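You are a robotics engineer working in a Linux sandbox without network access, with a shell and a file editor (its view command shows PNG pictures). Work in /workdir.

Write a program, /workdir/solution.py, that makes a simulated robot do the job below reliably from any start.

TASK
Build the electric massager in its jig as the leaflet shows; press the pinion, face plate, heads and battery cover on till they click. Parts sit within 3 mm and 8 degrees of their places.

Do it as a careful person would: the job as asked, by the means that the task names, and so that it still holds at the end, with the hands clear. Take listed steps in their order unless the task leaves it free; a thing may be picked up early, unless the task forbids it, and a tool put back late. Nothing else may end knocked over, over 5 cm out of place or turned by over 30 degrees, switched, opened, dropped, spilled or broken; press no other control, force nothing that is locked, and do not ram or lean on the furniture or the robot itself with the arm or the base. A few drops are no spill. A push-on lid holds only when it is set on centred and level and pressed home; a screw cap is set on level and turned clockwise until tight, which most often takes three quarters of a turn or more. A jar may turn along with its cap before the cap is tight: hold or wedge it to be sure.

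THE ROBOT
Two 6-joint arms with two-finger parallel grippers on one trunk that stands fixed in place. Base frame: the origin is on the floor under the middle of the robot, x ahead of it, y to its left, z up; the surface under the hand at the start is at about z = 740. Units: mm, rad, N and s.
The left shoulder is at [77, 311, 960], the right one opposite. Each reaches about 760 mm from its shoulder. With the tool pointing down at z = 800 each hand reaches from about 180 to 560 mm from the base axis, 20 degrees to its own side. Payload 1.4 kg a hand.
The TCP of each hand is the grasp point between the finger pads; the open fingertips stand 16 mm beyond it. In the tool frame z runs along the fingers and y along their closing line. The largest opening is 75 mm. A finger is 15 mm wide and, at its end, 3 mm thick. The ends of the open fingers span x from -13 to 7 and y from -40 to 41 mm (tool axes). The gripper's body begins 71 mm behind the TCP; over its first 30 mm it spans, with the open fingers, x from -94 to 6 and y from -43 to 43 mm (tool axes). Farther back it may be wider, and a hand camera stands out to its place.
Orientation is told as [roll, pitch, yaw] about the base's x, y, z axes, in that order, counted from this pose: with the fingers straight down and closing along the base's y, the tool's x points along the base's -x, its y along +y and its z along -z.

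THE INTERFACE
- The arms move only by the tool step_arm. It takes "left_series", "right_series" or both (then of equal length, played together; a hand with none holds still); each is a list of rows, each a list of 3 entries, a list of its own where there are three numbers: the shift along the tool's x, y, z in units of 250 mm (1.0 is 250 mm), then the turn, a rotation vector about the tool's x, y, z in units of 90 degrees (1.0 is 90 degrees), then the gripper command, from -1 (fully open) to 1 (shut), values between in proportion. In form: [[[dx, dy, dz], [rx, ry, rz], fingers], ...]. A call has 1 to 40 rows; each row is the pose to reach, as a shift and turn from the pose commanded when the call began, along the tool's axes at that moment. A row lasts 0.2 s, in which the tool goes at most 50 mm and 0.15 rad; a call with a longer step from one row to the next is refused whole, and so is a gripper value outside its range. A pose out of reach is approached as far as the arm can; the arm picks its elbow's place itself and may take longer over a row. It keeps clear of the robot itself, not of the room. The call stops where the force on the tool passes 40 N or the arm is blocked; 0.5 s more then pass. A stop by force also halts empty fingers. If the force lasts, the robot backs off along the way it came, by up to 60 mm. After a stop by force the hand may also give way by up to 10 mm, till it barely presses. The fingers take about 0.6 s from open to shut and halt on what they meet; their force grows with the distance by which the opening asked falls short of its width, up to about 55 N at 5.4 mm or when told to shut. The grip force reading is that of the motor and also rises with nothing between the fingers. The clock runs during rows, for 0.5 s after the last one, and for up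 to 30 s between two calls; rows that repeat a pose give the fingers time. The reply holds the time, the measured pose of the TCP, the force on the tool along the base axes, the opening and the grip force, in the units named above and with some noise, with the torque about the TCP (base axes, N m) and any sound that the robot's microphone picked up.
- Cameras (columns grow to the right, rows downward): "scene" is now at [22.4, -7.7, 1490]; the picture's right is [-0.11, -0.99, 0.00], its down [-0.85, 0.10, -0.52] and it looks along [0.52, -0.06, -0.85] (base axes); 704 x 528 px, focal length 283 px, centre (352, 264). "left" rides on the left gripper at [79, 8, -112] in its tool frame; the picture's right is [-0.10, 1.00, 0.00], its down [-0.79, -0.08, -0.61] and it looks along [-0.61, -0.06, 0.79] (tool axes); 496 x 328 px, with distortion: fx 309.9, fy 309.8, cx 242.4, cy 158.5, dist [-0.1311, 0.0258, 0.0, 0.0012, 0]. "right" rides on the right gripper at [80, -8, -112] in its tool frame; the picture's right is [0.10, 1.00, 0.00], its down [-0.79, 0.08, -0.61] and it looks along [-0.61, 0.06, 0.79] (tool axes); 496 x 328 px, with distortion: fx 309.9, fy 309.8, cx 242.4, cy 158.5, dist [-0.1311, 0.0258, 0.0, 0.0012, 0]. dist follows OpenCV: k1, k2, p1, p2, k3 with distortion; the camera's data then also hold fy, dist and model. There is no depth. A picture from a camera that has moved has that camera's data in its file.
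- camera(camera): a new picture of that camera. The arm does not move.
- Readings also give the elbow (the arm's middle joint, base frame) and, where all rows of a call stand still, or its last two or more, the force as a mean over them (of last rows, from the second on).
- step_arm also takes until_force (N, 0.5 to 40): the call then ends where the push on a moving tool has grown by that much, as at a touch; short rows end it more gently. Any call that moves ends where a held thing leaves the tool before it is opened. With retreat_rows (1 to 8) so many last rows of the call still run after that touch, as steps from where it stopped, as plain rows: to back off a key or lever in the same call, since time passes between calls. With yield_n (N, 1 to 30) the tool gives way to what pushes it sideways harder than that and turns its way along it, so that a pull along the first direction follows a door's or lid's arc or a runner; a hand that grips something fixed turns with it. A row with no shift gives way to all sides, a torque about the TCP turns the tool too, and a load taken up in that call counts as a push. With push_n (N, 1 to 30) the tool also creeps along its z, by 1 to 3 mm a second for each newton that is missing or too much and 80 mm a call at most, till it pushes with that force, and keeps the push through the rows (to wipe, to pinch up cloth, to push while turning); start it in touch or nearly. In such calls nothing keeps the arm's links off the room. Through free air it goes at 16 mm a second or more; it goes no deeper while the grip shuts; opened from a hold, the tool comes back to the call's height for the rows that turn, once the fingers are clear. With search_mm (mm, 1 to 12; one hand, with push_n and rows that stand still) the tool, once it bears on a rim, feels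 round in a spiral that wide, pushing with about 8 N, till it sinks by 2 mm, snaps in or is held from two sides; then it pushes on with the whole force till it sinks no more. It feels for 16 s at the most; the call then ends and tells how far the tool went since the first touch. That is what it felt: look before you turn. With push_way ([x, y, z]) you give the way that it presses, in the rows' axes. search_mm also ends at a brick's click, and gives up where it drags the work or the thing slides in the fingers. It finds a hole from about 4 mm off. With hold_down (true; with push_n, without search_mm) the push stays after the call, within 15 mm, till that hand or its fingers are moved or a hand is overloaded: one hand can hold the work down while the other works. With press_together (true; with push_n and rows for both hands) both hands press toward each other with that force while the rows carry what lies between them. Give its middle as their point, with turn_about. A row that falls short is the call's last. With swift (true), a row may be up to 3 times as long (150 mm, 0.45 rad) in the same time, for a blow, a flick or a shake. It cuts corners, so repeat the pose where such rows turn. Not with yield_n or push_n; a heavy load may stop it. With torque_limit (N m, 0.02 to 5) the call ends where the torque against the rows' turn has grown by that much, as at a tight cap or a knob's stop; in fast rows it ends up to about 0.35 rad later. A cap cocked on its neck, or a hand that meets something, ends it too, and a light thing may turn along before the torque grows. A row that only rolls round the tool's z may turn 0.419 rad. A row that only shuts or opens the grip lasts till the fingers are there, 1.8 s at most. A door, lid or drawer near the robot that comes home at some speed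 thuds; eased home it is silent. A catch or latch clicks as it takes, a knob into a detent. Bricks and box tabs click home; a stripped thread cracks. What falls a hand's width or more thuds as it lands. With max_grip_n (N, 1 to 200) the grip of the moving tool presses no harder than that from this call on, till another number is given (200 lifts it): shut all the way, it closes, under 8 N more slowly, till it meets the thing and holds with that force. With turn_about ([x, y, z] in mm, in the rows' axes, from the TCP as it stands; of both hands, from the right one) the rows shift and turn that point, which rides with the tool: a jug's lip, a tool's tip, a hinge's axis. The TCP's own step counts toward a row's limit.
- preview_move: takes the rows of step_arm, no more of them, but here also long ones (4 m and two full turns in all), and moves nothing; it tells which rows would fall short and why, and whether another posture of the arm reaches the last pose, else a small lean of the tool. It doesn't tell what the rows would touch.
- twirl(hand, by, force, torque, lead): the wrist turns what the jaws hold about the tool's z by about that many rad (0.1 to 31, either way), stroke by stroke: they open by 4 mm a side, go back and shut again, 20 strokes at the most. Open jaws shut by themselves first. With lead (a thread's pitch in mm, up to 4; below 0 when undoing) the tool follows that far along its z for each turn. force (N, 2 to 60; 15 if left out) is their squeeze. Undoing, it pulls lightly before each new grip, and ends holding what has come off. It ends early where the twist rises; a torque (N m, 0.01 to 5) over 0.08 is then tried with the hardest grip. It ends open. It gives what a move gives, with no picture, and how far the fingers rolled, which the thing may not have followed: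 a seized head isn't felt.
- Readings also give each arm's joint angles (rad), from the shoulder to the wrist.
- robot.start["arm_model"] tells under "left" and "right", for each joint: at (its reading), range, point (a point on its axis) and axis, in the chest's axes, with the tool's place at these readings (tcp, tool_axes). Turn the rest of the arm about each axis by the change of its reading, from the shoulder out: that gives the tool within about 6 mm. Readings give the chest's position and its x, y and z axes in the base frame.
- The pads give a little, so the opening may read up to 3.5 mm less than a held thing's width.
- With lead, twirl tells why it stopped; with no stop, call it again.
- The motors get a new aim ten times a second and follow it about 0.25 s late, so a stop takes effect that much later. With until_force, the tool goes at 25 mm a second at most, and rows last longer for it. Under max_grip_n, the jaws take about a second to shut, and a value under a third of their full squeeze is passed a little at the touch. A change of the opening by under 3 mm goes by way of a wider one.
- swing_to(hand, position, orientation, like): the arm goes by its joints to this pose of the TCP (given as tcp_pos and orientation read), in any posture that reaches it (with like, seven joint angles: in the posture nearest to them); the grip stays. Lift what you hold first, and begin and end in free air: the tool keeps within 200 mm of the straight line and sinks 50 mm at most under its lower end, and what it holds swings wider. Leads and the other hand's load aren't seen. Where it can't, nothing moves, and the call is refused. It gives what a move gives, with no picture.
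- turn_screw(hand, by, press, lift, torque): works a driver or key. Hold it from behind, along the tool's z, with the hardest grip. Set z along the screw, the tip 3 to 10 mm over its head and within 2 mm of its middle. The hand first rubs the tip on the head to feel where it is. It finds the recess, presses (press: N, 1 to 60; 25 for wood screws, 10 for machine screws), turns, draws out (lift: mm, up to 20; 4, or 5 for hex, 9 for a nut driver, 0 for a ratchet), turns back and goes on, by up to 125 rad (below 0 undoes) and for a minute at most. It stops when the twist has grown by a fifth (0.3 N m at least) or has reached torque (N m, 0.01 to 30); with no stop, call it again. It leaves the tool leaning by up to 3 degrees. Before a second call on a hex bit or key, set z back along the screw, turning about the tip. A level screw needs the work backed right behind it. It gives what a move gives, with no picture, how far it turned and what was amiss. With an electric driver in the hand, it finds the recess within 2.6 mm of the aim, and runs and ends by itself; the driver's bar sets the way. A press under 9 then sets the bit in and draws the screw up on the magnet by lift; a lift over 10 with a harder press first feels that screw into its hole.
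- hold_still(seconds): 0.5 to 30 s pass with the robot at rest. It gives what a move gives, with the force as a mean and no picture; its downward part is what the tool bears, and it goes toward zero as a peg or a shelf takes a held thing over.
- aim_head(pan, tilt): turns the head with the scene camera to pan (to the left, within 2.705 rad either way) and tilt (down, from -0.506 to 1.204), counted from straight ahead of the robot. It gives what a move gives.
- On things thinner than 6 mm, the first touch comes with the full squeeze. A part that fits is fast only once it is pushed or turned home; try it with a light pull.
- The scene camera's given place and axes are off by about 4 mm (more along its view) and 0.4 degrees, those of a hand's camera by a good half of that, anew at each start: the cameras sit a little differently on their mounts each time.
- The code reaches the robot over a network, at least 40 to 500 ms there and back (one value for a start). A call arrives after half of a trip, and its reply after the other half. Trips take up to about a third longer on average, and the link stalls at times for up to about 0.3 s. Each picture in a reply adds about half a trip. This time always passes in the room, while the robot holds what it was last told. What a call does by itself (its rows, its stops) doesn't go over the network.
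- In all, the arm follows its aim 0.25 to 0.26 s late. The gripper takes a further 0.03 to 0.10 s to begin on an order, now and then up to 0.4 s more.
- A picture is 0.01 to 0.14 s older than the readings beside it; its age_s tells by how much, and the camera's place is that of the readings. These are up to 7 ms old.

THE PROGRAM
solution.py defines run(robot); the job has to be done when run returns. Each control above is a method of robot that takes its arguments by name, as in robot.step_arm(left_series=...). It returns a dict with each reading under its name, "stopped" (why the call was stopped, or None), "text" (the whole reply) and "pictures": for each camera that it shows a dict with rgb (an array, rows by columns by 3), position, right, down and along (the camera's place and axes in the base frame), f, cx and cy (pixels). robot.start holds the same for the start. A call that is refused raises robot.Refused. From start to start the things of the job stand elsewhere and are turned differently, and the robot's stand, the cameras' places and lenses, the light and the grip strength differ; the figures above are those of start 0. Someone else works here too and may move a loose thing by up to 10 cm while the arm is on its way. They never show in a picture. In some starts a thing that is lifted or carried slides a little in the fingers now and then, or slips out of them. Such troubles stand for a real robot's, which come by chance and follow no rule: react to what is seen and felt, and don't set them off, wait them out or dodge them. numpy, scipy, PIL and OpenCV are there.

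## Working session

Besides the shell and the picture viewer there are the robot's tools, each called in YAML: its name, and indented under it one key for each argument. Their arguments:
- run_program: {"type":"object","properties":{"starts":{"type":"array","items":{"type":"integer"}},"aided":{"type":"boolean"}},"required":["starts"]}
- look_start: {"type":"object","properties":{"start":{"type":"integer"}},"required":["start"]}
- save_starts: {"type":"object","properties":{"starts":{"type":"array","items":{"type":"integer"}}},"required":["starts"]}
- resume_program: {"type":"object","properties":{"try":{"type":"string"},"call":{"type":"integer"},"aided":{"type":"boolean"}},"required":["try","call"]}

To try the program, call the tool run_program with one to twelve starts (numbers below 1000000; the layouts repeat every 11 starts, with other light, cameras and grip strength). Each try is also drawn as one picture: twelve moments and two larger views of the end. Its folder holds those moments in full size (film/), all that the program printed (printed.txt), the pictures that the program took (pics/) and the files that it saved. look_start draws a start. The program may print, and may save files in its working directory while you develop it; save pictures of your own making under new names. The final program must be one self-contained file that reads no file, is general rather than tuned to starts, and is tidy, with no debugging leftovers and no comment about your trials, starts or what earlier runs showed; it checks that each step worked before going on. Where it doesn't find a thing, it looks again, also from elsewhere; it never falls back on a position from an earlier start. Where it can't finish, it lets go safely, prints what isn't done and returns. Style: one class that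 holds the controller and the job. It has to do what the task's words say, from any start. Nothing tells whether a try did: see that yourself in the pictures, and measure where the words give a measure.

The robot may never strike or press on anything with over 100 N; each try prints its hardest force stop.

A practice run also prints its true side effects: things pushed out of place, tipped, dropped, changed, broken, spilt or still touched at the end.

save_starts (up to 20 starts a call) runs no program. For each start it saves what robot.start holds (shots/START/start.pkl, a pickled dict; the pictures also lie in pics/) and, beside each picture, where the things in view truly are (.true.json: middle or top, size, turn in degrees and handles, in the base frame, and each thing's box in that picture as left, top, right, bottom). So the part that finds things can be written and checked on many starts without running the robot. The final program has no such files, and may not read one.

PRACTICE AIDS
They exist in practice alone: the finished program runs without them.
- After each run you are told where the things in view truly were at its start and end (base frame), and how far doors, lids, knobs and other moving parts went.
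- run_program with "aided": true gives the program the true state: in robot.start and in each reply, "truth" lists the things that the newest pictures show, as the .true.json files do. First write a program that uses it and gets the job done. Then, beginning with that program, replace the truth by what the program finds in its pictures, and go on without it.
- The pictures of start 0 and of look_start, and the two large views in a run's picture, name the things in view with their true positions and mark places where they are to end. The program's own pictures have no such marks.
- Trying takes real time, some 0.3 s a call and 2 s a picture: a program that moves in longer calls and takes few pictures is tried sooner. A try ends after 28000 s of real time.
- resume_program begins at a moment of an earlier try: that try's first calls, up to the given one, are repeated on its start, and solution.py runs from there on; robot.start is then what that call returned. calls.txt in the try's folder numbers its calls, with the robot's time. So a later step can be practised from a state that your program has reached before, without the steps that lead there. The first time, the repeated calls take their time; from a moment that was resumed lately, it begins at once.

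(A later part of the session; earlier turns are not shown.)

```bash
cd /workdir && cat src/b_shapes.py
```

```text
# ---------------------------------------------------------------- the shapes
# A part's frame is at the middle of its foot, z up. A shape has edges(eye), solids, and the
# period: the turn about z after which it looks the same (0 if any turn will do).


def shape(edges, solids, period=0.0):
    return Record(edges=edges, solids=solids, period=period)


def tooth_turns(form):
    """The turns at which a toothed shape has to be tried."""
    return np.arange(4) * form.period / 4 if 0 < form.period < 1 else (0.0,)


def facing(edges, eye):
    """How squarely each sample of a level outline faces the eye, from -1 to 1."""
    return (unit(edges[:, :2]) * unit(eye[:2] - edges[:, :2])).sum(1)


def teeth(count, root, tip, z, tone=0):
    half = np.pi / count
    corners = [np.array([r * np.cos(angle), r * np.sin(angle), z])
               for k in range(count + 1)
               for r, angle in zip((root, tip, tip, root), (2 * k + np.array([-0.65, -0.22, 0.22, 0.65])) * half)]
    return np.vstack([line(a, b, np.cross(unit(b - a), Z), tone, 9) for a, b in zip(corners[:4 * count], corners[1:])])


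def rounded_edge(eye, start, end, radius, faces):
    """The outline that a rounded edge between two faces (their normals) shows to the eye."""
    start, end = np.array(start, float), np.array(end, float)
    along = unit(end - start)
    to_eye = (eye - start) - along * ((eye - start) @ along)
    share = min(1.0, radius / np.linalg.norm(to_eye))
    for side in (-1, 1):
        out = unit(to_eye) * share + side * np.sqrt(1 - share ** 2) * np.cross(along, unit(to_eye))
        if all(out @ face >= 0 for face in faces):
            return line(start + out * radius, end + out * radius, out)
    return np.zeros((0, 10))


SIGNS = list(itertools.product((-1, 1), repeat=2))
PINS = [(-18.0 * a, -18.0 * b) for a, b in SIGNS]


def upright_corners(eye, x, y, low, high, radius):
    return np.vstack([rounded_edge(eye, (a * (x - radius), b * (y - radius), low),
                                   (a * (x - radius), b * (y - radius), high), radius, (a * X, b * Y))
                      for a, b in SIGNS])


def wheel_shape(count, root, tip, top, open_top):
    """A toothed disc with an upright hub, and a bore from below."""
    toothed = [teeth(count, root, tip, z) for z in (4.8, 0)]
    blurred = [ring((root + tip) / 2, z, spacing=1.5) for z in (4.8, 0)]
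    crown = ring(5.55, top, spacing=1.3)
    bores = [ring(2.05, z, tone=-1) for z in (0, top)[:1 + open_top]]

    def edges(eye):
        near, far = (toothed if np.linalg.norm(eye) < 270 else blurred)[::1 if eye[2] > 0 else -1]
        return np.vstack([near[np.abs(facing(near, eye) + 0.15) > 0.2], far[facing(far, eye) > 0.35],
                          flanks(eye, tip - 0.3, 0.3, 4.6, spacing=1.0), crown[facing(crown, eye) * eye[2] < 0],
                          flanks(eye, 6, 5.8, top - 1.2, spacing=1.2)] + bores)

    return shape(edges, [cylinder(root, 0, 4.8), cylinder(5.95, 0, top - 0.3)], 2 * np.pi / count)


def motor_shape():
    fixed = np.vstack([ring(11.5, 29.45), ring(11.95, 4.3), ring(11.7, 0.2),
                       ring(4, 30.25, spacing=1.2), ring(1.7, 39.1)])
    return shape(lambda eye: np.vstack([fixed, flanks(eye, 11.95, 2, 28), flanks(eye, 2, 32, 39, spacing=1.0)]),
                 [cylinder(11.95, 0, 29.35), cylinder(2, 0, 39)])


def head_shape():
    nubs = [(8.55 * np.cos(angle), 8.55 * np.sin(angle)) for angle in np.arange(7) * 2 * np.pi / 7]
    fixed = np.vstack([ring(13, 0.3, spacing=1.2), ring(13, 9.7), ring(6.3, 0, tone=-1, spacing=1.0)]
                      + [ring(1.4, 23.7, x, y, 1)[::2] for x, y in nubs])

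    def edges(eye):
        cones = [line(foot[:3], tip[:3], foot[6:9], spacing=2.8) for x, y in nubs
                 for foot, tip in zip(flanks(eye, 3.3, 9.7, 10.7, x, y), flanks(eye, 1.4, 22.7, 23.7, x, y))]
        return np.vstack([fixed, flanks(eye, 13, 1, 9, spacing=1.0)] + cones)

    solids = [cylinder(radius, 9.7, top, x, y) for x, y in nubs + [(0, 0)] for radius, top in ((1.5, 23.5), (2.4, 16.5))]
    return shape(edges, [cylinder(13, 0, 9.7)] + solids, 2 * np.pi / 7)


def plate_shape():
    fixed = np.vstack([ring(47, 7.8, tone=1), ring(47, 4.4), ring(7.05, 19), ring(7.9, 7.8)]
                      + [ring(6.63, 7.8, x, y, spacing=1.5) for x, y in PINS])
    return shape(lambda eye: np.vstack([fixed, flanks(eye, 7.9, 8.5, 18)]),
                 [cylinder(47, 4.4, 7.8), cylinder(44, 0, 4.4), cylinder(7.9, 0, 18.7)], np.pi / 2)


def battery_shape():
    label = rectangle(-5.7, 5.7, -14.2, 14.2, 18.15, 0.5, 1)

    def edges(eye):
        level = [rounded_edge(eye, middle - length, middle + length, 1.6, (a * out, b * Z))
                 for a, b in SIGNS for out, width, length in ((X, 7.4, 18 * Y), (Y, 19.3, 6 * X))
                 for middle in [a * width * out + (8.9 + 7.3 * b) * Z]]
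        return np.vstack([label, upright_corners(eye, 9, 20.9, 2, 16, 3.2)] + level)

    return shape(edges, [block(-8.5, 8.5, -19, 19, 0.5, 17.4), block(-7, 7, -20.4, 20.4, 0.5, 17.4)], np.pi)


def switch_shape():
    fixed = np.vstack([rectangle(-7.6, 7.6, -20.45, 20.45, 11.55, 2), rectangle(-7.35, 7.35, -20.5, 20.5, 0.2, 2),
                       ring(3, 17.75), rectangle(-4.6, 4.6, -4.6, 4.6, 14.8, 0.8, 1, 1.5)]
                      + [rectangle(-3.6, 3.6, y - 3.4, y + 3.4, 12.2, 0.5, -1, 1.5) for y in (-13.1, 13.1)])
    solids = [block(-7.6, 7.6, -20.45, 20.45, 0, 11.55), block(-4.6, 4.6, -4.6, 4.6, 0, 14.8), cylinder(3, 0, 17.75)]
    return shape(lambda eye: np.vstack([fixed, flanks(eye, 3, 15, 17.2, spacing=1), upright_corners(eye, 8, 21, 1, 9, 2.2)]),
                 solids, np.pi)


def cover_shape():
    fixed = np.vstack([rectangle(-27.15, 27.15, -28.05, 28.05, 0, 4.8), rectangle(-26.85, 26.85, -27.85, 27.85, 20.8, 4.8),
                       rectangle(-25.3, 25.3, -25.9, 25.9, 0, 4.8, -1), ring(6.3, 22.1, spacing=1.2)])
    return shape(lambda eye: np.vstack([fixed, upright_corners(eye, 27.1, 28.1, 1, 19, 4.8)]),
                 [block(-26.85, 26.85, -24.5, 24.5, 0, 20.8), block(-23.7, 23.7, -27.7, 27.7, 0, 20.8)], np.pi)


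def jig_shapes():
    """The jig's base, the housing that lies loose in it, and the two as one. Their frame is on
    the table under the cup, with the battery bay towards -y."""
    posts = [(30.7, 43.9), (-30.7, 43.9), (48.6, -22.6), (-48.6, -22.6)]
    base = np.vstack([rectangle(-62, 62, -124, 68, 7.6, 10, 0, 3)] + [ring(6, 38.9, x, y) for x, y in posts]
                     + [ring(4.3, 9.4, x, y, -1) for x in (-50.1, 50.1) for y in (56.15, -112.2)])
    housing = np.vstack(
        [ring(47, 60, tone=1), ring(44.45, 60, tone=-1), ring(12.5, 37, tone=-1),
         rectangle(-25, 25, -101.2, -53.1, 42.9, 2.5, 1), rectangle(-21.65, 21.65, -75.75, -56.45, 42.9, 1.5, -1),
         rectangle(-21.65, 21.65, -97.8, -80.5, 42.9, 1.5, -1)]
        + [ring(6, 47.2, x, y, 1) for x, y in PINS] + [ring(1.4, 63.2, x, y) for x, y in PINS])

    def base_edges(eye):
        return np.vstack([base] + [flanks(eye, 6, 14, 36, x, y, 0, 2) for x, y in posts])

    def housing_edges(eye):
        return np.vstack([housing, flanks(eye, 47, 38, 58)] + [flanks(eye, 2, 50, 61, x, y) for x, y in PINS])

    solids = ([cylinder(47, 15, 60, bore=44.45), cylinder(47, 15, 37), cylinder(40, 7.6, 15),
               block(-27, 27, -104, -40, 22, 38), block(-25, 25, -101.2, -53.1, 30, 42.9),
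               block(-40, 40, -100, -72, 7.6, 22), block(-62, 62, -124, 68, 0, 7.6)]
              + [cylinder(6, 7.6, 38.9, x, y) for x, y in posts] + [cylinder(5, 22, 31, x, -86) for x in (-33.8, 33.8)]
              + [cylinder(radius, 30, top, x, y) for x, y in PINS for radius, top in ((6, 47.2), (2, 63))])
    return (shape(base_edges, solids), shape(housing_edges, solids),
            shape(lambda eye: np.vstack([base_edges(eye), housing_edges(eye)]), solids))


def with_plate(form):
    """The housing's shape once the face plate covers its cup."""
    plate = np.vstack([ring(47, 63.4, tone=1), ring(47, 60), ring(7.05, 74.6), ring(7.9, 63.4)])
    return shape(lambda eye: np.vstack([form.edges(eye), plate, flanks(eye, 7.9, 64, 73.5)]),
                 form.solids + [cylinder(47, 59, 63.4), cylinder(7.9, 59, 74.3)])


BASE, HOUSING, JIG = jig_shapes()


# ---------------------------------------------------------------- the hand (tool frame)

FINGER_APEX = np.array([7.0, 0, 15.3])
FINGER_TIP = np.array([1.5, 0, 15.6])
FINGER_PAD = np.array([1.5, 0, 11.5])
# Cuts through a finger: z, the x of its near and far side, and how thick it is at each.
FINGER_CUTS = np.array([[16, 7, -4.3, 1.8, 1.8], [1.3, 6.3, -18, 4.8, 3], [-12, 5.7, -30, 7.6, 4],
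                        [-50, 6, -64, 23.2, 15], [-71, 6, -84, 28, 28]])
HAND_BODY = [(-94, 6, -45, 45, -101, -71), (-80, -8, -36, 36, -200, -101), (6, 80, -22, 22, -150, -125)]


def finger_cut(z, gap, side, cuts=FINGER_CUTS):
    """The four corners of a finger's cut at z."""
    near, far, thick_near, thick_far = (np.interp(-z, -cuts[:, 0], column) for column in cuts.T[1:])
    return np.array([(x, side * (gap / 2 + out), z) for x, out in ((near, 0), (near, thick_near), (far, thick_far), (far, 0))])


@functools.cache
def hand_solids(gap):
    fingers = [hull(np.vstack([finger_cut(z, gap, side) for z in span]))
               for side in (-1, 1) for span in ((16, 1.3, -12), (-12, -50, -71))]
    return fingers + [block(*box) for box in HAND_BODY] + [block(-60, 8, -75, 75, -80, -60)]


@functools.cache
def finger_points(gap):
    """Points on the fingers' convex hulls, close together near the tips."""
    points = []
    for side, z in itertools.product((-1, 1), np.r_[16:-14:-2.5, -16:-72:-6]):
        corners = finger_cut(z, gap, side, FINGER_CUTS[[0, 3, 4]] + [0, 0, 0, 0.7, 0.7])
        for a, b in zip(corners, np.roll(corners, 1, 0)):
            count = int(np.linalg.norm(b - a) / (3 if z > -15 else 9)) + 1
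            points.append(a + np.arange(count)[:, None] / count * (b - a))
    return np.vstack(points)


def body_points(mount):
    """Points on the hand's body and on its camera."""
    boxes = [list(itertools.product(*(np.linspace(box[k], box[k + 1], count) for k, count in zip((0, 2, 4), counts))))
             for box, counts in zip(HAND_BODY, [(7, 9, 2), (3, 3, 3), (3, 3, 3)])]
    camera = itertools.product((-21, 0, 21), (-21, 0, 21), (-23, 1))
    return np.vstack(boxes + [carry(mount, list(camera))])


def finger_shape(gap):
    """The fingers' outlines as their own camera sees them."""
    outer = [(6.94, 1.49, 15), (5.58, 7.57, -11.96), (5.9, 23.19, -50)]
    inner = [(-4.24, 0, 15.93), (-17.95, 0.06, 1.33), (-45, 1.85, -29)]
    lines = []
    for side in (-1, 1):
        for corners, way in ((outer, side), (inner, -side)):
            corners = [(x, side * (gap / 2 + out), z) for x, out, z in corners]
            lines += [line(a, b, way * Y, -1, 3) for a, b in zip(corners, corners[1:])]
    fixed = np.vstack(lines)
    return shape(lambda eye: fixed, [])


def fit_fingers(views, mount):
    """Where a camera on this mount sees the fingers, against where they should be."""
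    own = [Record(**{**vars(view), "frame": mount, "blockers": [], "shape": finger_shape(view.gap)}) for view in views]
    start = pose(np.median([best_shifts(view, view.shape, np.eye(4), 13, 1)[0][1][:3, 3] for view in own], 0))
    return fit(None, own, start, np.eye(4), trust_of(1, 1, 1, 0.05, 0.05, 0.05), (4, 3, 2, 2, 1.5, 1, 1, 0.8)).frame


def leaning(yaw, lean):
    """The tool's axes when it leans from straight down towards the heading yaw."""
    return turn(Z * yaw) @ turn(Y * (np.pi - lean))


def touching(point, axes):
    """The frame of a tool with these axes whose shut fingertips touch the point."""
    return pose(point - axes @ FINGER_APEX, axes)


def grasp_frame(low, yaw, lean, ahead, skew=0.0):
    """The tool's frame in the frame of a standing part that it grips."""
    axes = leaning(yaw + skew, lean)
    position = ahead * np.array([np.cos(yaw), np.sin(yaw), 0]) - axes @ FINGER_TIP
    position[2] = low - (axes @ FINGER_APEX)[2]
    return pose(position, axes)


def squared_up(in_tool, hold):
    """A part's frame in the tool once the pads have closed on it, and so centred and turned it."""
    across = in_tool[1, :3] * [1, 1, 0]
    if hold.flat:
        across = np.round(across)
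    rotation = turn(np.cross(in_tool[:3, :3] @ unit(across), Y)) @ in_tool[:3, :3]
    middle = Z * (hold.low + 3)
    return pose(carry(in_tool, middle) * [1, 0, 1] - rotation @ middle, rotation)


def held_trust(tool, part, slack):
    """The information matrix of a held part's frame. It can slide only along the pads."""
    axes = block_diag(tool[:3, :3], tool[:3, :3])
    spread = axes @ np.linalg.inv(trust_of(1.2 * slack, 0.5, 1.2 * slack, 0.6, 0.9 * slack, 0.6)) @ axes.T
    spread[5, 5] += 0.0 if part.symmetry == np.pi else 0.01
    return np.linalg.inv(spread)


def depth_correction(height_errors, sight_line):
    """The shift of a held part that makes up for the errors in its height, as they were felt on
    landing. The camera is least sure of its distance, so they are put down mostly to that."""
    if not height_errors:
        return np.zeros(3)
    error = np.median(height_errors)
    along = np.clip(error * sight_line[2] / (sight_line[2] ** 2 + 0.12), -4, 4)
    return along * sight_line * [1, 1, 0] + error * Z


# ---------------------------------------------------------------- the parts

TABLE = 740.0
LEANS = np.radians([10, 15, 20, 25, 30, 35, 40, 44, 47, 50])
YAWS = np.radians(np.arange(0, 360, 10))
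SKEWS = (0, -10, 10, -20, 20)


def mark(height, radii, red, blue, bright=30, share=0.5, rim=0.0, badge=None, pale=False):
    """What gives a part away from above: a level ring between the radii, at least this share of
    which has a colour (log ratios of red and blue to green, least brightness), a round rim, and a
    badge: points on its top that are yellower than some points round them. Strong light turns a pale top white."""
    return Record(height=height, radii=radii, red=red, blue=blue, bright=bright, share=share, rim=rim, badge=badge, pale=pale)


def grip(width, low, yaw=None, aheads=(1.0,), leeway=1.3, risk=0.0, leans=LEANS, skews=(0.0,)):
    """A way to hold a standing part: its width there, the fingertips' height over its foot, the
    hand's yaw (modulo half a turn; None if any), how far past its middle the fingertips may be,
    how far off they may be, and how much it counts against this grip to seat the part with it."""
    ways = list(itertools.product(YAWS if yaw is None else (yaw, yaw + np.pi), leans, aheads, skews))
    return Record(width=width, low=low, flat=yaw is not None, leeway=leeway, risk=risk,
                  frames=np.array([grasp_frame(low, *way) for way in ways]), costs=np.abs(ways) @ [0, 0, 0.01, 0.8])


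def far_grip(width, low, yaw=None, aheads=(1.0,), skews=(0, 5)):
    """A makeshift grip for fetching a part that the others don't reach. The hand leans till its
    camera is just over the table, and may come askew by so many degrees."""
    return grip(width, low, yaw, aheads, leans=np.arange(0.89 + low / 165, 0.62, -0.04), skews=np.radians(skews))


def falls(waist, tilts, rights_itself, spins=(0.0,), looks=None):
    """How a part may lie once it has fallen over: the height of its widest place, the tilts and the spins at
    which it comes to rest, the tilt from which it drops back on its foot, and its colours if they aren't
    those of its mark."""
    return Record(waist=waist, tilts=np.radians(tilts), rights_itself=np.radians(rights_itself), spins=spins, looks=looks)


def part(name, form, looks, grips, far_grips, seats, fallen, entry, inside, press, clear=None, press_at=None, symmetry=0.0,
         bulk=None):
    """seats: its places in the jig's frame. entry: how high over a seat it meets what it goes on.
    inside: the height under which it is surely on its way in. press: the height under which it may
    be pressed, and the most force. clear: the height over which it may move sideways. press_at: where
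    a fingertip can press it, if it has to click. symmetry: the turn after which it fits again.
    bulk: solids for the hand to keep clear of."""
    outline = np.vstack([form.edges(200 * unit(np.array([a, b, z])))[:, :3] for a, b in SIGNS for z in (-1, 1)])
    return Record(name=name, shape=form, mark=looks, grips=grips, far_grips=far_grips, seats=seats, fallen=fallen,
                  entry=entry, inside=inside, press=press, clear=clear or entry, press_at=press_at, symmetry=symmetry,
                  bulk=bulk or form.solids, outline=outline[ConvexHull(outline).vertices], height=outline[:, 2].max(),
                  radius=np.linalg.norm(outline[:, :2], axis=1).max())


CUP_MARK = mark(48, (0, 45), (0.04, 0.6), (0.1, 0.9), 50)
GREY = mark(0, None, (-0.06, 0.25), (-0.35, 0.15), 0)
MOTOR = part("motor", motor_shape(),
             mark(29.5, (5.5, 10), (-0.12, 0.25), (-0.35, 0.15), rim=11.5, badge=(ring(3.2, 30), ring(8, 29.5))),
             [grip(24, 23)], [far_grip(24, 22)], [upright((0, 0, 16.3))], falls(18, [90], 22, looks=GREY),
             entry=20.7, inside=15, press=(22, 4))
PINION = part("pinion", wheel_shape(12, 8.8, 9.95, 11.95, True),
              mark(6, (0, 8), (0.18, 0.7), (-2.5, -0.55), rim=9.4),
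              [grip(12, 7.5)], [far_grip(12, 7.5)], [upright((0, 0, 47.2))], falls(2.4, [109, 180], 48),
              entry=8.5, inside=5, press=(3, 10), press_at=(0, 0, 12))
GEAR = part("gear", wheel_shape(22, 16.15, 17.5, 25.75, False),
            mark(4.8, (0, 15), (-0.08, 0.22), (-0.35, 0.05), 90, rim=16.8),
            [grip(12, 13, leeway=2.5)], [far_grip(12, 16, aheads=(2.0,))],
            [upright((x, y, 47.2)) for x, y in PINS], falls(2.4, [116, 180], 50),
            entry=16, inside=11.5, press=(17.5, 4))
PLATE = part("face plate", plate_shape(),
             mark(7.8, (0, 44), (-0.1, 0.18), (-0.2, 0.15), 105, rim=47),
             [grip(16, 9, leeway=1.8)], [far_grip(16, 10)], [upright((0, 0, 55.6))], falls(4, [], 0),
             entry=13.2, inside=10, press=(5, 14), press_at=(0, 0, 19), symmetry=np.pi / 2)
HEAD = part("head", head_shape(),
            mark(11, (0, 11), (0.35, 1.1), (0.0, 0.45)),
            [grip(26, 2.5, aheads=(3.0,), leeway=1.6)], [far_grip(26, 3.5, aheads=(3.0,))],
            [upright((x, y, 65.5)) for x, y in PINS], falls(5, [103, 180], 40, (0.0, 0.3, 0.6)),
            entry=7.7, inside=5.2, press=(7.5, 18), press_at=(0, 0, 23), bulk=[cylinder(13, 0, 10), cylinder(11.5, 0, 24)])
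SWITCH = part("switch", switch_shape(),
              mark(17, (0, 2.5), (0.35, 2.5), (-0.6, 0.15), share=0.35),
              [grip(16, 6.5, np.pi / 2), grip(42, 6.5, 0.0)],
              [far_grip(16, 6.5, np.pi / 2, (1.0, -12.0), SKEWS), far_grip(42, 6.5, 0.0, skews=(0,))],
              [upright((0, -89.15, 38), np.pi / 2)], falls(6, [90], 35, looks=GREY),
              entry=5, inside=2.5, press=(6.5, 4), symmetry=np.pi)
BATTERY = part("battery", battery_shape(),
               mark(14, (0, 21), (-2.5, -0.25), (0.08, 1.2), share=0.1,
                    badge=(rectangle(-4, 4, -12, 12, 18.15, 0),
                           np.vstack([line((-5, y, 17.6), (5, y, 17.6), Y) for y in (-17.5, 17.5)]))),
               [grip(18, 12.5, np.pi / 2, (1.0, -12.0), 2.0, risk=1.0), grip(42, 11, 0.0, leeway=2.0)],
               [far_grip(18, 12, np.pi / 2, (1.0, -12.0), SKEWS), far_grip(42, 12, 0.0, skews=(0,))],
               [upright((0, -66.1, 38), np.pi / 2)], falls(9, [90, 180], 28, (0.0, np.pi / 2)),
               entry=5, inside=2.5, press=(6.5, 4), symmetry=np.pi)
COVER = part("battery cover", cover_shape(),
             mark(20.8, (8, 27), (0.06, 0.42), (0.03, 0.55), 80, badge=(ring(3, 22.1), ring(14, 20.8)), pale=True),
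             [grip(54, 14, np.pi / 2, (1.0, -12.0, -20.0), 2.0), grip(56, 14, 0.0, (1.0, -12.0, -20.0), 2.0)],
             [far_grip(54, 14, np.pi / 2, (-12.0, -20.0), SKEWS[:3]), far_grip(56, 14, 0.0, (-12.0, -20.0), SKEWS[:3])],
             [upright((0, -77.15, 38), np.pi / 2)], falls(10.4, [90, 180], 40, (0.0, np.pi / 2)),
             entry=5, inside=3, press=(7.5, 22), clear=22, press_at=(0, 14, 20.8), symmetry=np.pi)
LEAFLET_ORDER = [MOTOR, PINION, GEAR, PLATE, HEAD, SWITCH, BATTERY, COVER]
PLAINEST_FIRST = [COVER, PLATE, HEAD, BATTERY, GEAR, SWITCH, PINION, MOTOR]


def is_tipped(frame):
    return tilt_of(frame) > 0.7


def lowest(part, frame):
    return carry(frame, part.outline)[:, 2].min()


def is_on_table(thing):
    return lowest(thing.part, thing.frame) < TABLE + 8


def is_in_pocket(part):
    return part is SWITCH or part is BATTERY


def perched(part, seat):
    """The frames at which a part lies with one side on the rim of its pocket."""
    width, length, _ = np.ptp(part.outline, axis=0)
    return [seat @ pose(Z * part.entry / 2, turn(way * axis * np.arcsin(part.entry / size)))
            for axis, size in ((X, length), (Y, width)) for way in (1, -1)]


def resting(part, place, heading, tilt, spin):
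    """The frame of a part on the table with its waist over the place, spun about its own z
    and then tilted towards the heading."""
    rotation = turn(Z * heading) @ turn(Y * tilt) @ turn(Z * spin)
    frame = pose(place - part.fallen.waist * rotation[:, 2], rotation)
    return raised(frame, TABLE - lowest(part, frame))


def settled(part, frame):
    """The frame at which a part comes to rest if it is let go on the table at this one."""
    tilt, fallen = tilt_of(frame), part.fallen
    rest = min(fallen.tilts if tilt > fallen.rights_itself + 0.15 else (), key=lambda rest: abs(rest - tilt), default=0.0)
    rotation = turn(unit(np.cross(Z, frame[:3, 2])) * (rest - tilt)) @ frame[:3, :3]
    frame = pose(carry(frame, Z * fallen.waist) - fallen.waist * rotation[:, 2], rotation)
    return raised(frame, TABLE - (lowest(part, frame) if rest else frame[2, 3]))


def stances(part, frame):
    """The tilts and spins with which a fallen part is at this frame and can be gripped along its tilt's axis."""
    spins = np.arange(0, 6.2, np.pi / 2 if part.symmetry else np.pi / 6)
    if not part.symmetry and tilt_of(frame) < 2.6:
        spins = np.array([np.arctan2(frame[2, 1], -frame[2, 0])])
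    for spin, tilted in zip(spins, spun(frame, -spins)):
        tilt = np.arctan2(-tilted[2, 0], tilted[2, 2]) % (2 * np.pi)
        if abs(tilted[2, 1]) < 0.3 and tilt < np.pi + 0.3:
            yield tilt, spin


def waist_grip(part, spin):
    """The way to hold a fallen part: by its waist, from any side round its tilt's axis."""
    frames = [pose(Z * part.fallen.waist, leaning(yaw - spin, lean)) @ pose(-FINGER_PAD)
              for yaw in (0, np.pi) for lean in np.radians(np.arange(-180, 180, 4))]
    return Record(width=round(np.ptp(part.outline @ turn(-Z * spin) @ Y)), low=part.fallen.waist, flat=bool(part.symmetry),
                  leeway=1.3, risk=0.0, frames=np.array(frames), costs=np.zeros(len(frames)))
```

```bash
cd /workdir && sed -n 1,560p src/e_job.py
```

```text
# ---------------------------------------------------------------- the job

TRAVEL_HEIGHT = 120.0
HOVER_HEIGHT = 48.0
FULL_GAP = 75.0
PAD_GIVE = 1.2
PICK_PLAY = 12.0
RELEASE_PLAYS = (8.0, 6.0, 4.5, 3.3, 2.3)
FRICTION = np.array([5, 12, 9, 10, 9, 7]) / 1000
BACKSTEP = np.array([7, 4, 7, 8, 14, 14]) / 1000
RUN_UP = 16.0
GOOD_MERIT = 2.0
SURE_MATCH = 0.6
FINE = (1.5, 1.2, 0.9, 0.7, 0.7)
# Where a part that doesn't go in is tried next: along the camera's view and across it.
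PROBES = [(0, 0)] * 3 + [(-2, 0), (2, 0), (0, 1.1), (0, -1.1), (0, 0), (-3.5, 0), (3.5, 0),
                         (-2, 1.1), (2, -1.1), (-2, -1.1), (2, 1.1)]


class Setback(Exception):
    """A step has gone wrong, and has to begin again."""


class MassagerBuilder:
    """Finds the jig and the parts, and builds the massager with both arms."""

    def __init__(self, robot):
        self.robot = robot
        self.reply = robot.start
        self.arms = [self.wake(side) for side in ("left", "right")]
        self.jig = self.jig_from_scene = self.last_seen = None
        self.leaflet = []
        self.things = []
        self.on_table = []
        self.sightings = []
        self.measured = {}
        self.tried = []
        self.guesses = []
        self.dropped = set()
        self.latched = 0

    def wake(self, side):
        arm = make_arm(self.reply, side)
        tool = tool_reading(self.reply, side)
        arm.errors = np.zeros(21)
        arm.angles = angles_for(arm, tool)
        arm.aim = arm.angles.copy()
        arm.lead = {1: FRICTION.copy(), -1: -FRICTION}
        arm.gap = arm.asked_gap = FULL_GAP
        arm.first_view = make_view(self.reply["pictures"][side])
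        arm.given_mount = arm.mount = inverse(tool) @ arm.first_view.frame
        arm.held, arm.parked, arm.aim_known = None, False, False
        return arm

    def other(self, arm):
        return self.arms[arm is self.arms[0]]

    def nearest_arm(self, frame):
        return min(self.arms, key=lambda arm: np.linalg.norm(arm.base - frame[:3, 3]))

    def loose(self, part):
        return [thing for thing in self.things if thing.part is part and not thing.seated]

    def seated(self, *parts):
        return [thing for thing in self.things if thing.seated and any(thing.part is part for part in parts)]

    def on_seat(self, part, seat):
        return next((thing for thing in self.seated(part) if np.linalg.norm((thing.frame - seat)[:3, 3]) < 1), None)

    def steps_left(self):
        """The parts still to be fitted, each with its seat, in the leaflet's order."""
        steps = [(part, self.jig @ seat) for part in LEAFLET_ORDER for seat in part.seats]
        return [step for step in steps if not self.on_seat(*step)]

    def trace(self, *words, **more):
        pass

    # ------------------------------------------------------------ moving

    def tool(self, arm):
        return true_tool(arm, arm.angles)

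    def note_sounds(self, reply):
        """Counts the snap fits that were heard to take or to let go."""
        heard = str(reply.get("heard"))
        self.latched += heard.count("snap") - heard.count("pop")
        self.trace("HEARD", heard, when="heard" in reply)

    def note_reply(self, reply):
        self.reply = reply
        self.note_sounds(reply)
        for arm in self.arms:
            arm.angles = angles_for(arm, tool_reading(reply, arm.side))
            arm.gap = reply[arm.side + "_finger_gap"]

    def send(self, arm, aims):
        """Gives the motors these aims, a row each. Tells whether they got through all of them."""
        aims = within_limits(arm, np.array(aims), 0.01)
        back = inverse(arm_chain(arm, arm.aim)[-1])
        steps = [back @ arm_chain(arm, aim)[-1] for aim in aims]
        fingers = float(np.clip(1 - 2 * arm.asked_gap / FULL_GAP, -1, 1))
        rows = [[(step[:3, 3] / 250).tolist(), (rotvec(step) / (np.pi / 2)).tolist(), fingers] for step in steps]
        try:
            self.note_reply(self.robot.step_arm(**{arm.side + "_series": rows}))
        except self.robot.Refused as refusal:
            raise Setback(f"a move was refused: {refusal}") from refusal
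        complete = not self.reply["stopped"] and "out of reach" not in self.reply["text"]
        arm.aim, arm.parked = aims[-1] if complete else arm.angles.copy(), False
        arm.aim_known &= complete
        self.trace("INCOMPLETE", self.reply["stopped"], arm.gap, text=True, when=not complete)
        if arm.held and arm.gap < arm.held.width - 5:
            raise Setback(f"the {arm.held.part.name} slipped out")
        return complete

    def play(self, arm, course, force=0.0):
        """Takes the arm through the angles, a row each, aiming past them by what friction holds
        back, and by what it takes for the fingertips to bear down with the force."""
        lead, last = arm.aim - arm.angles, arm.angles.copy()
        run, aims = np.zeros(6), []
        for number, angles in enumerate(course):
            step = np.where(np.abs(angles - last) > 0.0007, angles - last, 0)
            run, last = np.where(step * run < 0, step, run + step), last + step
            wanted = np.where(run > 0, arm.lead[1], np.where(run < 0, arm.lead[-1], lead))
            lead = lead + np.clip(wanted - lead, -0.02, 0.02)
            aims.append(angles + lead + (force and min(force, 2 * number) * strain(arm, angles, FINGER_TIP)))
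        return self.send(arm, aims), run

    def play_free(self, arm, course, gain=0.3):
        """Plays a course through free air, and learns from its end how much friction holds back."""
        complete, run = self.play(arm, course)
        lag = arm.aim - arm.angles
        if arm.aim_known and np.abs(lag).max() < 0.04:
            for way in (1, -1):
                arm.lead[way] += gain * (way * run > 0.005) * (lag - arm.lead[way])
        if self.reply["stopped"]:
            raise Setback(f"the {arm.side} arm was stopped on its way")
        return complete

    def follow(self, arm, tools, pace=30.0):
        """Eases the tool through the frames, at up to pace mm a row."""
        route = within_limits(arm, np.vstack([arm.angles, angles_to_read(arm, np.array(tools))]))
        fine = np.vstack([route[:1]] + [np.linspace(a, b, 6)[1:] for a, b in zip(route, route[1:])])
        frames = [arm_chain(arm, angles)[-1] for angles in fine]
        steps = np.array([difference(b, a) for a, b in zip(frames, frames[1:])])
        way = np.r_[0, np.cumsum(np.maximum(np.linalg.norm(steps[:, :3], axis=1), 330 * np.linalg.norm(steps[:, 3:], axis=1)))]
        speeds = np.ones(int(way[-1] / pace) + 3)
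        speeds[[0, -2, -1]] = 0.5, 0.7, 0.35
        marks = np.r_[0, np.cumsum(speeds) / speeds.sum() * way[-1]]
        course = smoothed(np.array([np.interp(marks, way, column) for column in fine.T]).T)
        for first in range(0, len(course), 40):
            rows = course[first:first + 40]
            if not self.play_free(arm, rows) and np.abs(rows[-1] - arm.angles).max() > 0.1:
                raise Setback(f"the {arm.side} arm fell short")

    def underside(self, arm, tool):
        """The height of the lowest point of the fingers and of what they hold, with the tool at this frame."""
        fingers = carry(tool, finger_points(0))[:, 2].min()
        return fingers if arm.held is None else min(fingers, lowest(arm.held.part, tool @ arm.held.in_tool))

    def climb(self, arm, tool):
        """Frames from this one up to the height for travel, drawn in or out no more than the arm needs."""
        rise = max(0.0, TABLE + TRAVEL_HEIGHT - self.underside(arm, tool))
        inward = unit((arm.base - tool[:3, 3]) * [1, 1, 0])
        aside = np.array([pose(inward * way) @ tool for way in sorted(range(-80, 81, 4), key=abs)])
        levels = [raised(aside, height) for height in np.linspace(0, rise, int(rise / 15) + 2)[1:]]
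        return [level[np.argmax(ease_of(arm, level).clip(max=-0.05))] for level in levels]

    def off_leaflet(self, tool):
        return min([60.0] + [clearance(carry(inverse(frame), tool[:3, 3]), solids) for frame, solids in self.leaflet])

    def renew_aim(self, arm):
        """Rows count from the pose last commanded, which a stop leaves unknown. A swing in free air names it afresh."""
        self.follow(arm, self.climb(arm, self.tool(arm)))
        tool = arm_chain(arm, arm.aim)[-1]
        orientation = Rotation.from_matrix(tool[:3, :3] @ TOOL_AT_REST).as_euler("xyz")
        self.trace("SYNC before", arm.side, ((arm.aim - arm.angles) * 1000).tolist())
        with contextlib.suppress(self.robot.Refused):
            self.note_reply(self.robot.swing_to(hand=arm.side, position=tool[:3, 3].tolist(), orientation=orientation.tolist(),
                                                like=list(self.reply[arm.side + "_joint angles"])))
            arm.aim_known = True
        self.trace("SYNC after", arm.aim_known, ((arm.aim - arm.angles) * 1000).tolist(), text=True)

    def travel(self, arm, goal):
        """Goes up, over and down to the goal."""
        if not arm.aim_known:
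            self.renew_aim(arm)
        up, down = self.climb(arm, self.tool(arm)), self.climb(arm, goal)
        margin = min(self.off_leaflet(up[-1]), self.off_leaflet(down[-1]))
        across = []
        for angles in np.linspace(*angles_to_read(arm, np.array([up[-1], down[-1]])), 8)[1:-1]:
            tool = true_tool(arm, angles)
            across.append(self.climb(arm, pose(-X * max(0.0, margin - self.off_leaflet(tool))) @ tool)[-1])
        self.follow(arm, up + across + down[::-1] + [goal])

    def descent(self, arm, goal, beyond=0.0):
        """A course that backs off and comes down through the goal. Every joint then slides the
        same way each time, so that friction leaves the tool at the same place."""
        heights = np.r_[RUN_UP, RUN_UP - 2, np.arange(RUN_UP - 5, -beyond + 1, -2.5), -beyond + 0.6, -beyond]
        course = within_limits(arm, angles_to_read(arm, np.array([raised(goal, height) for height in heights])), 0.03)
        sense = np.where(course[-1] < course[0], -1, 1)
        course = sense * np.minimum.accumulate(sense * course[::-1])[::-1]
        course -= sense * BACKSTEP * np.clip(2 * heights[:, None] / RUN_UP - 1, 0, 1)
        here = self.tool(arm)
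        rise = max(0.0, goal[2, 3] + RUN_UP - here[2, 3])
        lifted = within_limits(arm, angles_to_read(arm, raised(here, 0.8 * rise)))
        count = int(np.abs(course[0] - lifted).max() / 0.03) + 2
        back_off = np.vstack([np.linspace(arm.angles, lifted, 2 + int(rise / 8)), np.linspace(lifted, course[0], count)[1:]])
        return np.vstack([smoothed(back_off, 3), course[1:]])

    def descend(self, arm, goal):
        if not arm.aim_known:
            self.travel(arm, raised(goal, RUN_UP))
        if not self.play_free(arm, self.descent(arm, goal), 0.6):
            raise Setback(f"the {arm.side} arm fell short")

    def shift_aim(self, arm, aim):
        count = int(np.abs(aim - arm.aim).max() / 0.015) + 1
        self.send(arm, [*np.linspace(arm.aim, aim, count + 1)[1:], aim])

    def sink(self, arm, depth):
        """Lowers the aim. Where the hand can't follow, the soft arm slides it outward under a light push."""
        self.shift_aim(arm, angles_for(arm, raised(arm_chain(arm, arm.aim)[-1], -depth)))

    def slack_aim(self, arm):
        return arm.angles + (arm.lead[1] + arm.lead[-1]) / 2

    def press(self, arm, force):
        """Bears straight down with about this force, without pushing sideways."""
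        tool = self.tool(arm)
        here, lower = angles_to_read(arm, np.array([tool, raised(tool, -1)]))
        friction = np.clip((lower - here) / 0.0008, -1, 1) * (arm.lead[1] - arm.lead[-1]) / 2
        point = FINGER_TIP if arm.held is None else arm.held.in_tool[:3, 3]
        self.shift_aim(arm, self.slack_aim(arm) + friction + force * strain(arm, arm.angles, point))

    def relax(self, arm):
        aim = self.slack_aim(arm)
        self.send(arm, np.linspace(arm.aim, aim, int(np.abs(aim - arm.aim).max() / 0.04) + 2)[1:])

    def set_gap(self, arm, gap):
        arm.asked_gap = gap
        self.send(arm, [arm.aim] * 2)

    def lift(self, arm):
        self.follow(arm, self.climb(arm, self.tool(arm))[:3], 12.0)

    def let_go(self, arm, gap):
        """Opens the fingers without springing aside, and lifts them clear."""
        self.relax(arm)
        arm.held = None
        self.set_gap(arm, gap)
        self.lift(arm)

    def park(self, arm):
        if not arm.parked:
            outward = np.sign(arm.base[1])
            self.travel(arm, pose(arm.base + [215, 150 * outward, -50], leaning(0.3 * outward, 0.2)))
            arm.parked = True

    def go(self, arm, goal, gap):
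        """Gets the other arm out of the way, and travels to the goal while the fingers take the gap."""
        self.park(self.other(arm))
        arm.asked_gap = gap
        self.travel(arm, goal)

    # ------------------------------------------------------------ seeing

    def bodies(self, but=None, bulk=False):
        """The frames and solids of all that surely stands on the table; or in bulk, of all that may."""
        standing = [(thing.frame, thing.part.bulk if bulk else thing.part.shape.solids) for thing in self.things
                    if thing is not but and all(thing is not arm.held for arm in self.arms)
                    and (bulk or thing.seated or thing.match > SURE_MATCH)]
        return standing + ([] if but is JIG else [(self.jig, JIG.solids)]) + self.leaflet

    def look(self, arm):
        """A picture of the arm's camera once the arm is at rest, placed by what is known of its errors."""
        for _ in range(4):
            reply = self.robot.camera(camera=arm.side)
            self.note_sounds(reply)
            view, before = make_view(reply["pictures"][arm.side]), self.tool(arm)
            arm.angles = view.angles = angles_for(arm, view.frame @ inverse(arm.given_mount))
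            self.trace("SWINGING", difference(self.tool(arm), before), when=np.linalg.norm((self.tool(arm) - before)[:3, 3]) >= 1.5)
            if np.linalg.norm((self.tool(arm) - before)[:3, 3]) < 1.5:
                break
        view.arm, view.gap = arm, arm.gap
        self.place_view(view, self.tool(arm))
        return view

    def place_view(self, view, tool):
        arm, other = view.arm, self.other(view.arm)
        view.tool, view.frame = tool, tool @ arm.mount
        view.blockers = [(tool, hand_solids(round(view.gap) + 2 * (arm.held is not None)), 1.2),
                         (self.tool(other), hand_solids(round(other.gap)), 2.5)]

    def imagined_view(self, arm, tool, gap, blockers):
        """What the arm's camera could see from this frame of the tool."""
        blockers = [(tool, hand_solids(gap), 4.0)] + blockers
        return Record(**{**vars(arm.first_view), "frame": tool @ arm.mount, "blockers": blockers})

    def with_things(self, view, but=None):
        """The view with all that may hide the thing sought."""
        bodies = [(frame, solids, 0.3) for frame, solids in self.bodies(but)]
< truncated lines 304-311 >
... [blocker for blocker in seen.blockers if all(blocker[0] is not plate.frame for plate in plates)]
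        return seen, *(with_plate(form) if plates else form for form in (JIG, HOUSING))

    def sight_jig(self, view, reach=14, slack=1.0):
        """Fits the jig in a view. Gives the fit, or None if the jig isn't there."""
        seen, whole, housing = self.jig_in(view)
        trust = trust_of(*[4 * slack] * 3, *[0.7 * slack] * 3)
        found = locate(whole, seen, [self.jig], reach, trust, slack)
        if found.match < 0.35 or found.count < 100:
            return None
        if slack == 1:
            base = fit(shape(BASE.edges, whole.solids), [seen], found.frame, found.frame, trust, FINE)
            spread = np.linalg.inv(base.information + trust) + np.linalg.inv(trust_of(0.8, 0.8, 0.2, 0.1, 0.1, 0.7))
            found = fit(housing, [seen], found.frame, base.frame, np.linalg.inv(spread), FINE)
        return found

    def look_at_housing(self, arm):
        """A picture of the arm's camera, placed by the housing that it shows."""
        view = self.look(arm)
        housing = self.sight_jig(view) or self.sight_jig(view, 35, 3.0)
        if not housing:
            raise Setback("the housing isn't seen")
        self.place_view(view, self.jig @ inverse(housing.frame) @ view.tool)
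        return view

    def recognise(self, view, part, frame, reach, yaws=None, but=None):
        """Fits a part within reach mm of the frame. Gives the fit, and in it whether the colours are right."""
        seen = self.with_things(view, but)
        pixels = min(30.0, reach * view.focal[0] / np.linalg.norm(frame[:3, 3] - view.frame[:3, 3]))
        tilting = 3 if is_tipped(frame) else 0.5
        found = locate(part.shape, seen, spun(frame, tooth_turns(part.shape) if yaws is None else yaws), pixels,
                       trust_of(8, 8, 2, tilting, tilting, 6))
        found.marked = is_tipped(frame) or shows_mark(seen, part, found.frame)
        return found

    def sight(self, thing, view, reach, least_share=0.3):
        """Brings a loose thing's frame up to date, unless it is hidden. If it is gone, it is forgotten.
        Tells whether it may still be there."""
        part, seen = thing.part, self.with_things(view, thing)
        if shown_share(seen, part.shape, thing.frame) < least_share:
            return True
        found = self.recognise(view, part, thing.frame, reach, but=thing)
        least = 0.22 if is_tipped(thing.frame) else 0.48 - 0.15 * found.marked - 0.12 * (reach < 8)
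        stands = not is_tipped(thing.frame) and found.marked and found.match > 0.5
        if part.name in self.dropped and reach > 8 and not stands and is_on_table(thing):
            middle, least = carry(thing.frame, Z * part.height / 2), 0.42
            found = dropped_at(seen, part, middle, lambda frame: turn_between(frame, thing.frame, part.symmetry) > 0.5)
        self.trace("sight", part.name, found.match, least, found.count, difference(found.frame, thing.frame), views=[seen], found=found, form=part.shape, when=least_share < 0.5 or found.match < least)
        if found.match < least:
            self.forget(thing)
            return False
        thing.frame, thing.match = found.frame, max(thing.match, found.match)
        return True

    def keep_in_sight(self, thing, view, reach):
        if not self.sight(thing, view, reach):
            self.take_stock(view, thing.frame[:3, 3], 150)
            raise Setback(f"the {thing.part.name} isn't where it was")

    def forget(self, thing):
        self.things = [other for other in self.things if other is not thing]
        self.last_seen = thing.frame[:3, 3]

    def take_stock(self, view, near, reach, but=None):
        """Brings the loose things within reach mm of a place up to date with what a view shows."""
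        eye = view.frame[:3, 3]
        for thing in [thing for part in PLAINEST_FIRST for thing in self.loose(part)]:
            place = thing.frame[:3, 3]
            if thing is not but and np.linalg.norm(place - eye) < 400 and np.linalg.norm((place - near)[:2]) < reach:
                if is_on_table(thing):
                    thing.frame = settled(thing.part, thing.frame)
                self.sight(thing, view, 12, 0.8)
        grid = table_grid(np.maximum(near[:2] - reach, [170, -900]), np.minimum(near[:2] + reach, 900), CELL)
        for part in PLAINEST_FIRST:
            if len(self.seated(part)) < len(part.seats):
                spots = marked_spots(view, part.mark, grid)
                spots = spots[np.linalg.norm(spots - eye, axis=1) < 480]
                for spot in spots[unblocked(self.with_things(view), spots + Z * (part.mark.height + 1))][:10]:
                    self.examine(view, part, spot)

    def examine(self, view, part, spot):
        """Takes note of the part if the view shows it at a spot where nothing is known for sure."""
        if not self.is_vacant(spot):
            return
        yaws = np.arange(0, part.symmetry, 0.2) if part.symmetry else (0.0,)
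        found = self.recognise(view, part, pose(spot), 8 if part.symmetry == np.pi else 4, yaws)
        if found.match < 0.45 or not found.marked or shown_share(self.with_things(view), part.shape, found.frame) < 0.55:
            return
        frame = onto_table(view, part, found.frame)
        rivals = [thing for thing in self.things if not thing.seated and thing.match <= SURE_MATCH and thing.part is not part
                  and apart(thing.frame, frame) < 0.6 * (thing.part.radius + part.radius)]
        if any(rival.match > found.match for rival in rivals):
            return
        complete = len(self.loose(part) + self.seated(part)) >= len(part.seats)
        self.trace("new", part.name, frame[:2, 3], found.match, complete, [rival.part.name for rival in rivals])
        for thing in sorted(self.loose(part), key=lambda thing: apart(thing.frame, frame)):
            gap = apart(thing.frame, frame)
            if gap < max(18, 1.6 * part.radius) or (complete and gap < 120 and not self.is_in_plain_view(thing, view)):
                thing.frame, thing.match = frame, found.match
                break
        else:
            if complete and found.match <= SURE_MATCH:
                return
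            self.add_thing(part, frame, found.match)
            self.on_table.append(frame[:2, 3])
        self.things = [thing for thing in self.things if all(thing is not rival for rival in rivals)]

    def is_in_plain_view(self, thing, view):
        return (np.linalg.norm((thing.frame - view.frame)[:3, 3]) < 400
                and shown_share(self.with_things(view, thing), thing.part.shape, thing.frame) >= 0.8)

    def add_thing(self, part, frame, match):
        self.things.append(Record(part=part, frame=frame, match=match, seated=False, relays=0, doubts=0, reseats=0, turned=False))

    def look_for_dropped(self, view, part):
        """Adds the part to the list of things if the view shows it, lying in any way, where none is known.
        It has to be the plainer the farther it is from where it was lost, and the more often it was guessed there."""
        seen, eye = self.with_things(view), view.frame[:3, 3]
        spots = odd_spots(seen, part, table_grid(np.maximum(eye[:2] - 330, [200, -900]), eye[:2] + 330, CELL))
        spots = [spot for spot in spots if np.linalg.norm(spot - eye) < 380 and self.is_vacant(spot)]
        best, margin = None, 0.0
        for spot in spots[:6]:
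            found = dropped_at(seen, part, spot, lambda frame: is_tipped(frame) and part.name not in self.dropped)
            least = (0.44 + 0.0004 * np.linalg.norm((spot - self.last_seen)[:2])
                     + 0.08 * sum(apart(guess, found.frame) < 25 for guess in self.guesses))
            self.trace("odd", spot[:2], found.match, least, np.degrees(tilt_of(found.frame)), when=found.match > 0.2)
            if found.match - least > margin and shown_share(seen, part.shape, found.frame) > 0.6:
                best, margin = found, found.match - least
        if best:
            self.trace("FALLEN", part.name, best.frame[:3, 3], best.frame[:3, 2], views=[seen], found=best, form=part.shape)
            self.guesses.append(best.frame)
            if is_tipped(best.frame):
                self.dropped.add(part.name)
            self.add_thing(part, onto_table(view, part, best.frame), 1.0)

    def is_vacant(self, spot):
        points = np.array([[*spot[:2], TABLE + 5], [*spot[:2], TABLE + 30]])
        return all(clearance(carry(inverse(frame), points), solids).min() >= 5 for frame, solids in self.bodies())

    def search(self, satisfied, near, spread, lost=None):
        """Looks over the table, round that place first, till it is satisfied. Tells whether it is.
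        A part of the lost kind may have fallen over."""
        if satisfied():
            return True
        grid = table_grid((220, -800), (800, 801), 25.0).reshape(-1, 3) + 10 * Z
        chance = np.exp(-np.linalg.norm((grid - near)[:, :2], axis=1) / spread) + 0.01
        chance *= np.min([np.linalg.norm((grid - arm.base)[:, :2], axis=1) for arm in self.arms], 0) < 740
        options = [option for arm in self.arms for option in self.lookouts(arm, grid)]
        for _ in range(30):
            best = max(options, key=lambda option: chance @ option.shown * (1.0 if option.arm.parked else 1.4))
            options = [option for option in options if option is not best]
            chance *= 1 - best.shown
            try:
                self.go(best.arm, best.tool, FULL_GAP)
            except Setback:
                continue
            view = self.look(best.arm)
            self.take_stock(view, view.frame[:3, 3], 450)
            if lost and not satisfied():
                self.look_for_dropped(view, lost)
            if satisfied():
                return True
        return False

    def lookouts(self, arm, grid):
        """Tool frames from which to look over the table, with how well each shows the grid's points."""
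        tools = np.array([pose([*(arm.base + turn(Z * heading) @ X * out)[:2], TABLE + height], leaning(heading + swing, lean))
                          for heading in np.arange(-1.2, 1.3, 0.2) for out in (230, 310, 390, 470)
                          for height, lean in ((150, 0.0), (190, 0.25)) for swing in (-0.6, 0, 0.6)])
        tools = tools[(ease_of(arm, tools) > 0.4) & (tools[:, 0, 3] < self.jig[0, 3] + 20)
                      & (np.sign(arm.base[1]) * tools[:, 1, 3] > -120)]
        others = [(self.jig, [cylinder(47, 0, 70)], 0.0)] + [(*body, 0.0) for body in self.leaflet]
        for tool in tools:
            view = self.imagined_view(arm, tool, FULL_GAP, others)
            distance = np.linalg.norm(grid - view.frame[:3, 3], axis=1)
            shown = distance < 470
            shown[shown] = in_picture(view, project(view, grid[shown]), 22) & unblocked(view, grid[shown])
            yield Record(arm=arm, tool=tool, shown=shown * np.clip((520 - distance) / 170, 0, 0.85))

    # ------------------------------------------------------------ calibrating

    def find_jig(self):
        """Finds the jig and the leaflet with the head's camera. Tells whether the jig was found."""
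        for pan in (None, 0.0, 0.6, -0.6):
            if pan is not None:
                self.note_reply(self.robot.aim_head(pan=pan, tilt=1.0))
            view = make_view(self.robot.camera(camera="scene")["pictures"]["scene"])
            self.jig = self.jig_from_scene = jig_in_scene(view)
            if self.jig is not None:
                self.leaflet = leaflet_in_scene(view, self.jig)
                self.last_seen = self.jig[:3, 3]
                self.on_table.append(self.jig[:2, 3])
                return True
        return False

    def viewpoints(self, arm, farthest):
        """Tool frames from which the camera has the jig just below the fingertips, at most so far off."""
        target = carry(self.jig, [0, -20, 40])
        heading = np.arctan2(*(target - arm.base)[1::-1])
        tools = []
        for distance, lean, swing, roll in itertools.product(range(250, farthest + 1, 50), np.radians([5, 15, 25, 35]),
                                                             (-0.7, -0.35, 0, 0.35, 0.7), (-0.3, 0, 0.3)):
            axes = turn(Z * (heading + swing)) @ turn(X * roll) @ leaning(0, lean)
            tools.append(pose(target - axes @ carry(arm.mount, unit(np.array([0, -0.28, 1])) * distance), axes))
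        tools = np.array(tools)
        return tools[(ease_of(arm, tools) > 0.7) & (tools[:, 2, 3] > TABLE + 135) & (tools[:, 0, 3] < target[0])]

    def calibrate(self, arm):
        """Looks at the jig from several postures to learn the arm's errors and its camera's mount.
        Tells whether it has seen enough."""
        for farthest in range(400, 651, 50):
            options = self.viewpoints(arm, farthest)
            if len(options) >= 25:
                break
        if len(options) < 3:
            return False
        angles = angles_to_read(arm, options)
        choice = np.argmin(np.abs(angles[:, 4:]).sum(1) + np.abs(options[:, 2, 3] - TABLE - 185) / 50)
        views, tried = [], []
        while len(views) < 6 and len(tried) < 12:
            tried.append(choice)
            with contextlib.suppress(Setback):
                self.go(arm, options[choice], (FULL_GAP, 25.0, 50.0)[len(views) % 3])
            view = self.look(arm)
            found = self.sight_jig(view, *((50, 8.0) if len(views) < 2 else (25, 3.0)))
            if found:
                views.append(view)
                self.sightings.append(Record(arm=arm, angles=view.angles, information=found.information,
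                                             in_camera=inverse(view.frame) @ found.frame))
                self.solve_errors()
            spread = np.linalg.norm((angles[:, None] - angles[tried]) * [2, 1.5, 1, 1, 1.5, 1], axis=-1)
            choice = np.argmax(spread.min(1))
        if len(views) < 3:
            return False
        arm.mount = inverse(fit_fingers(views, arm.mount)) @ arm.mount
        self.solve_errors()
        for view in views:
            self.place_view(view, true_tool(arm, view.angles))
            self.take_stock(view, self.jig[:3, 3], 220)
        self.trace("calibrated", len(tried), arm.errors[:9] * 57.3, arm.errors[9:12], difference(arm.mount, arm.given_mount), self.jig[:3, 3], np.degrees(yaw_of(self.jig)))
        return True

    def solve_errors(self):
        """Fits both arms' errors and the jig's place to all sightings of the jig."""
        floor = np.linalg.inv(trust_of(0.7, 0.7, 0.7, 0.15, 0.15, 0.15))
        level = np.eye(6)[:, [0, 1, 5]]
        left, right = self.arms
        for _ in range(3):
            trust = block_diag(error_trust(left), error_trust(right), level.T @ trust_of(6, 6, 6, 1, 1, 1) @ level)
            pull = trust @ np.r_[-left.errors, -right.errors, level.T @ difference(self.jig_from_scene, self.jig)]
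```

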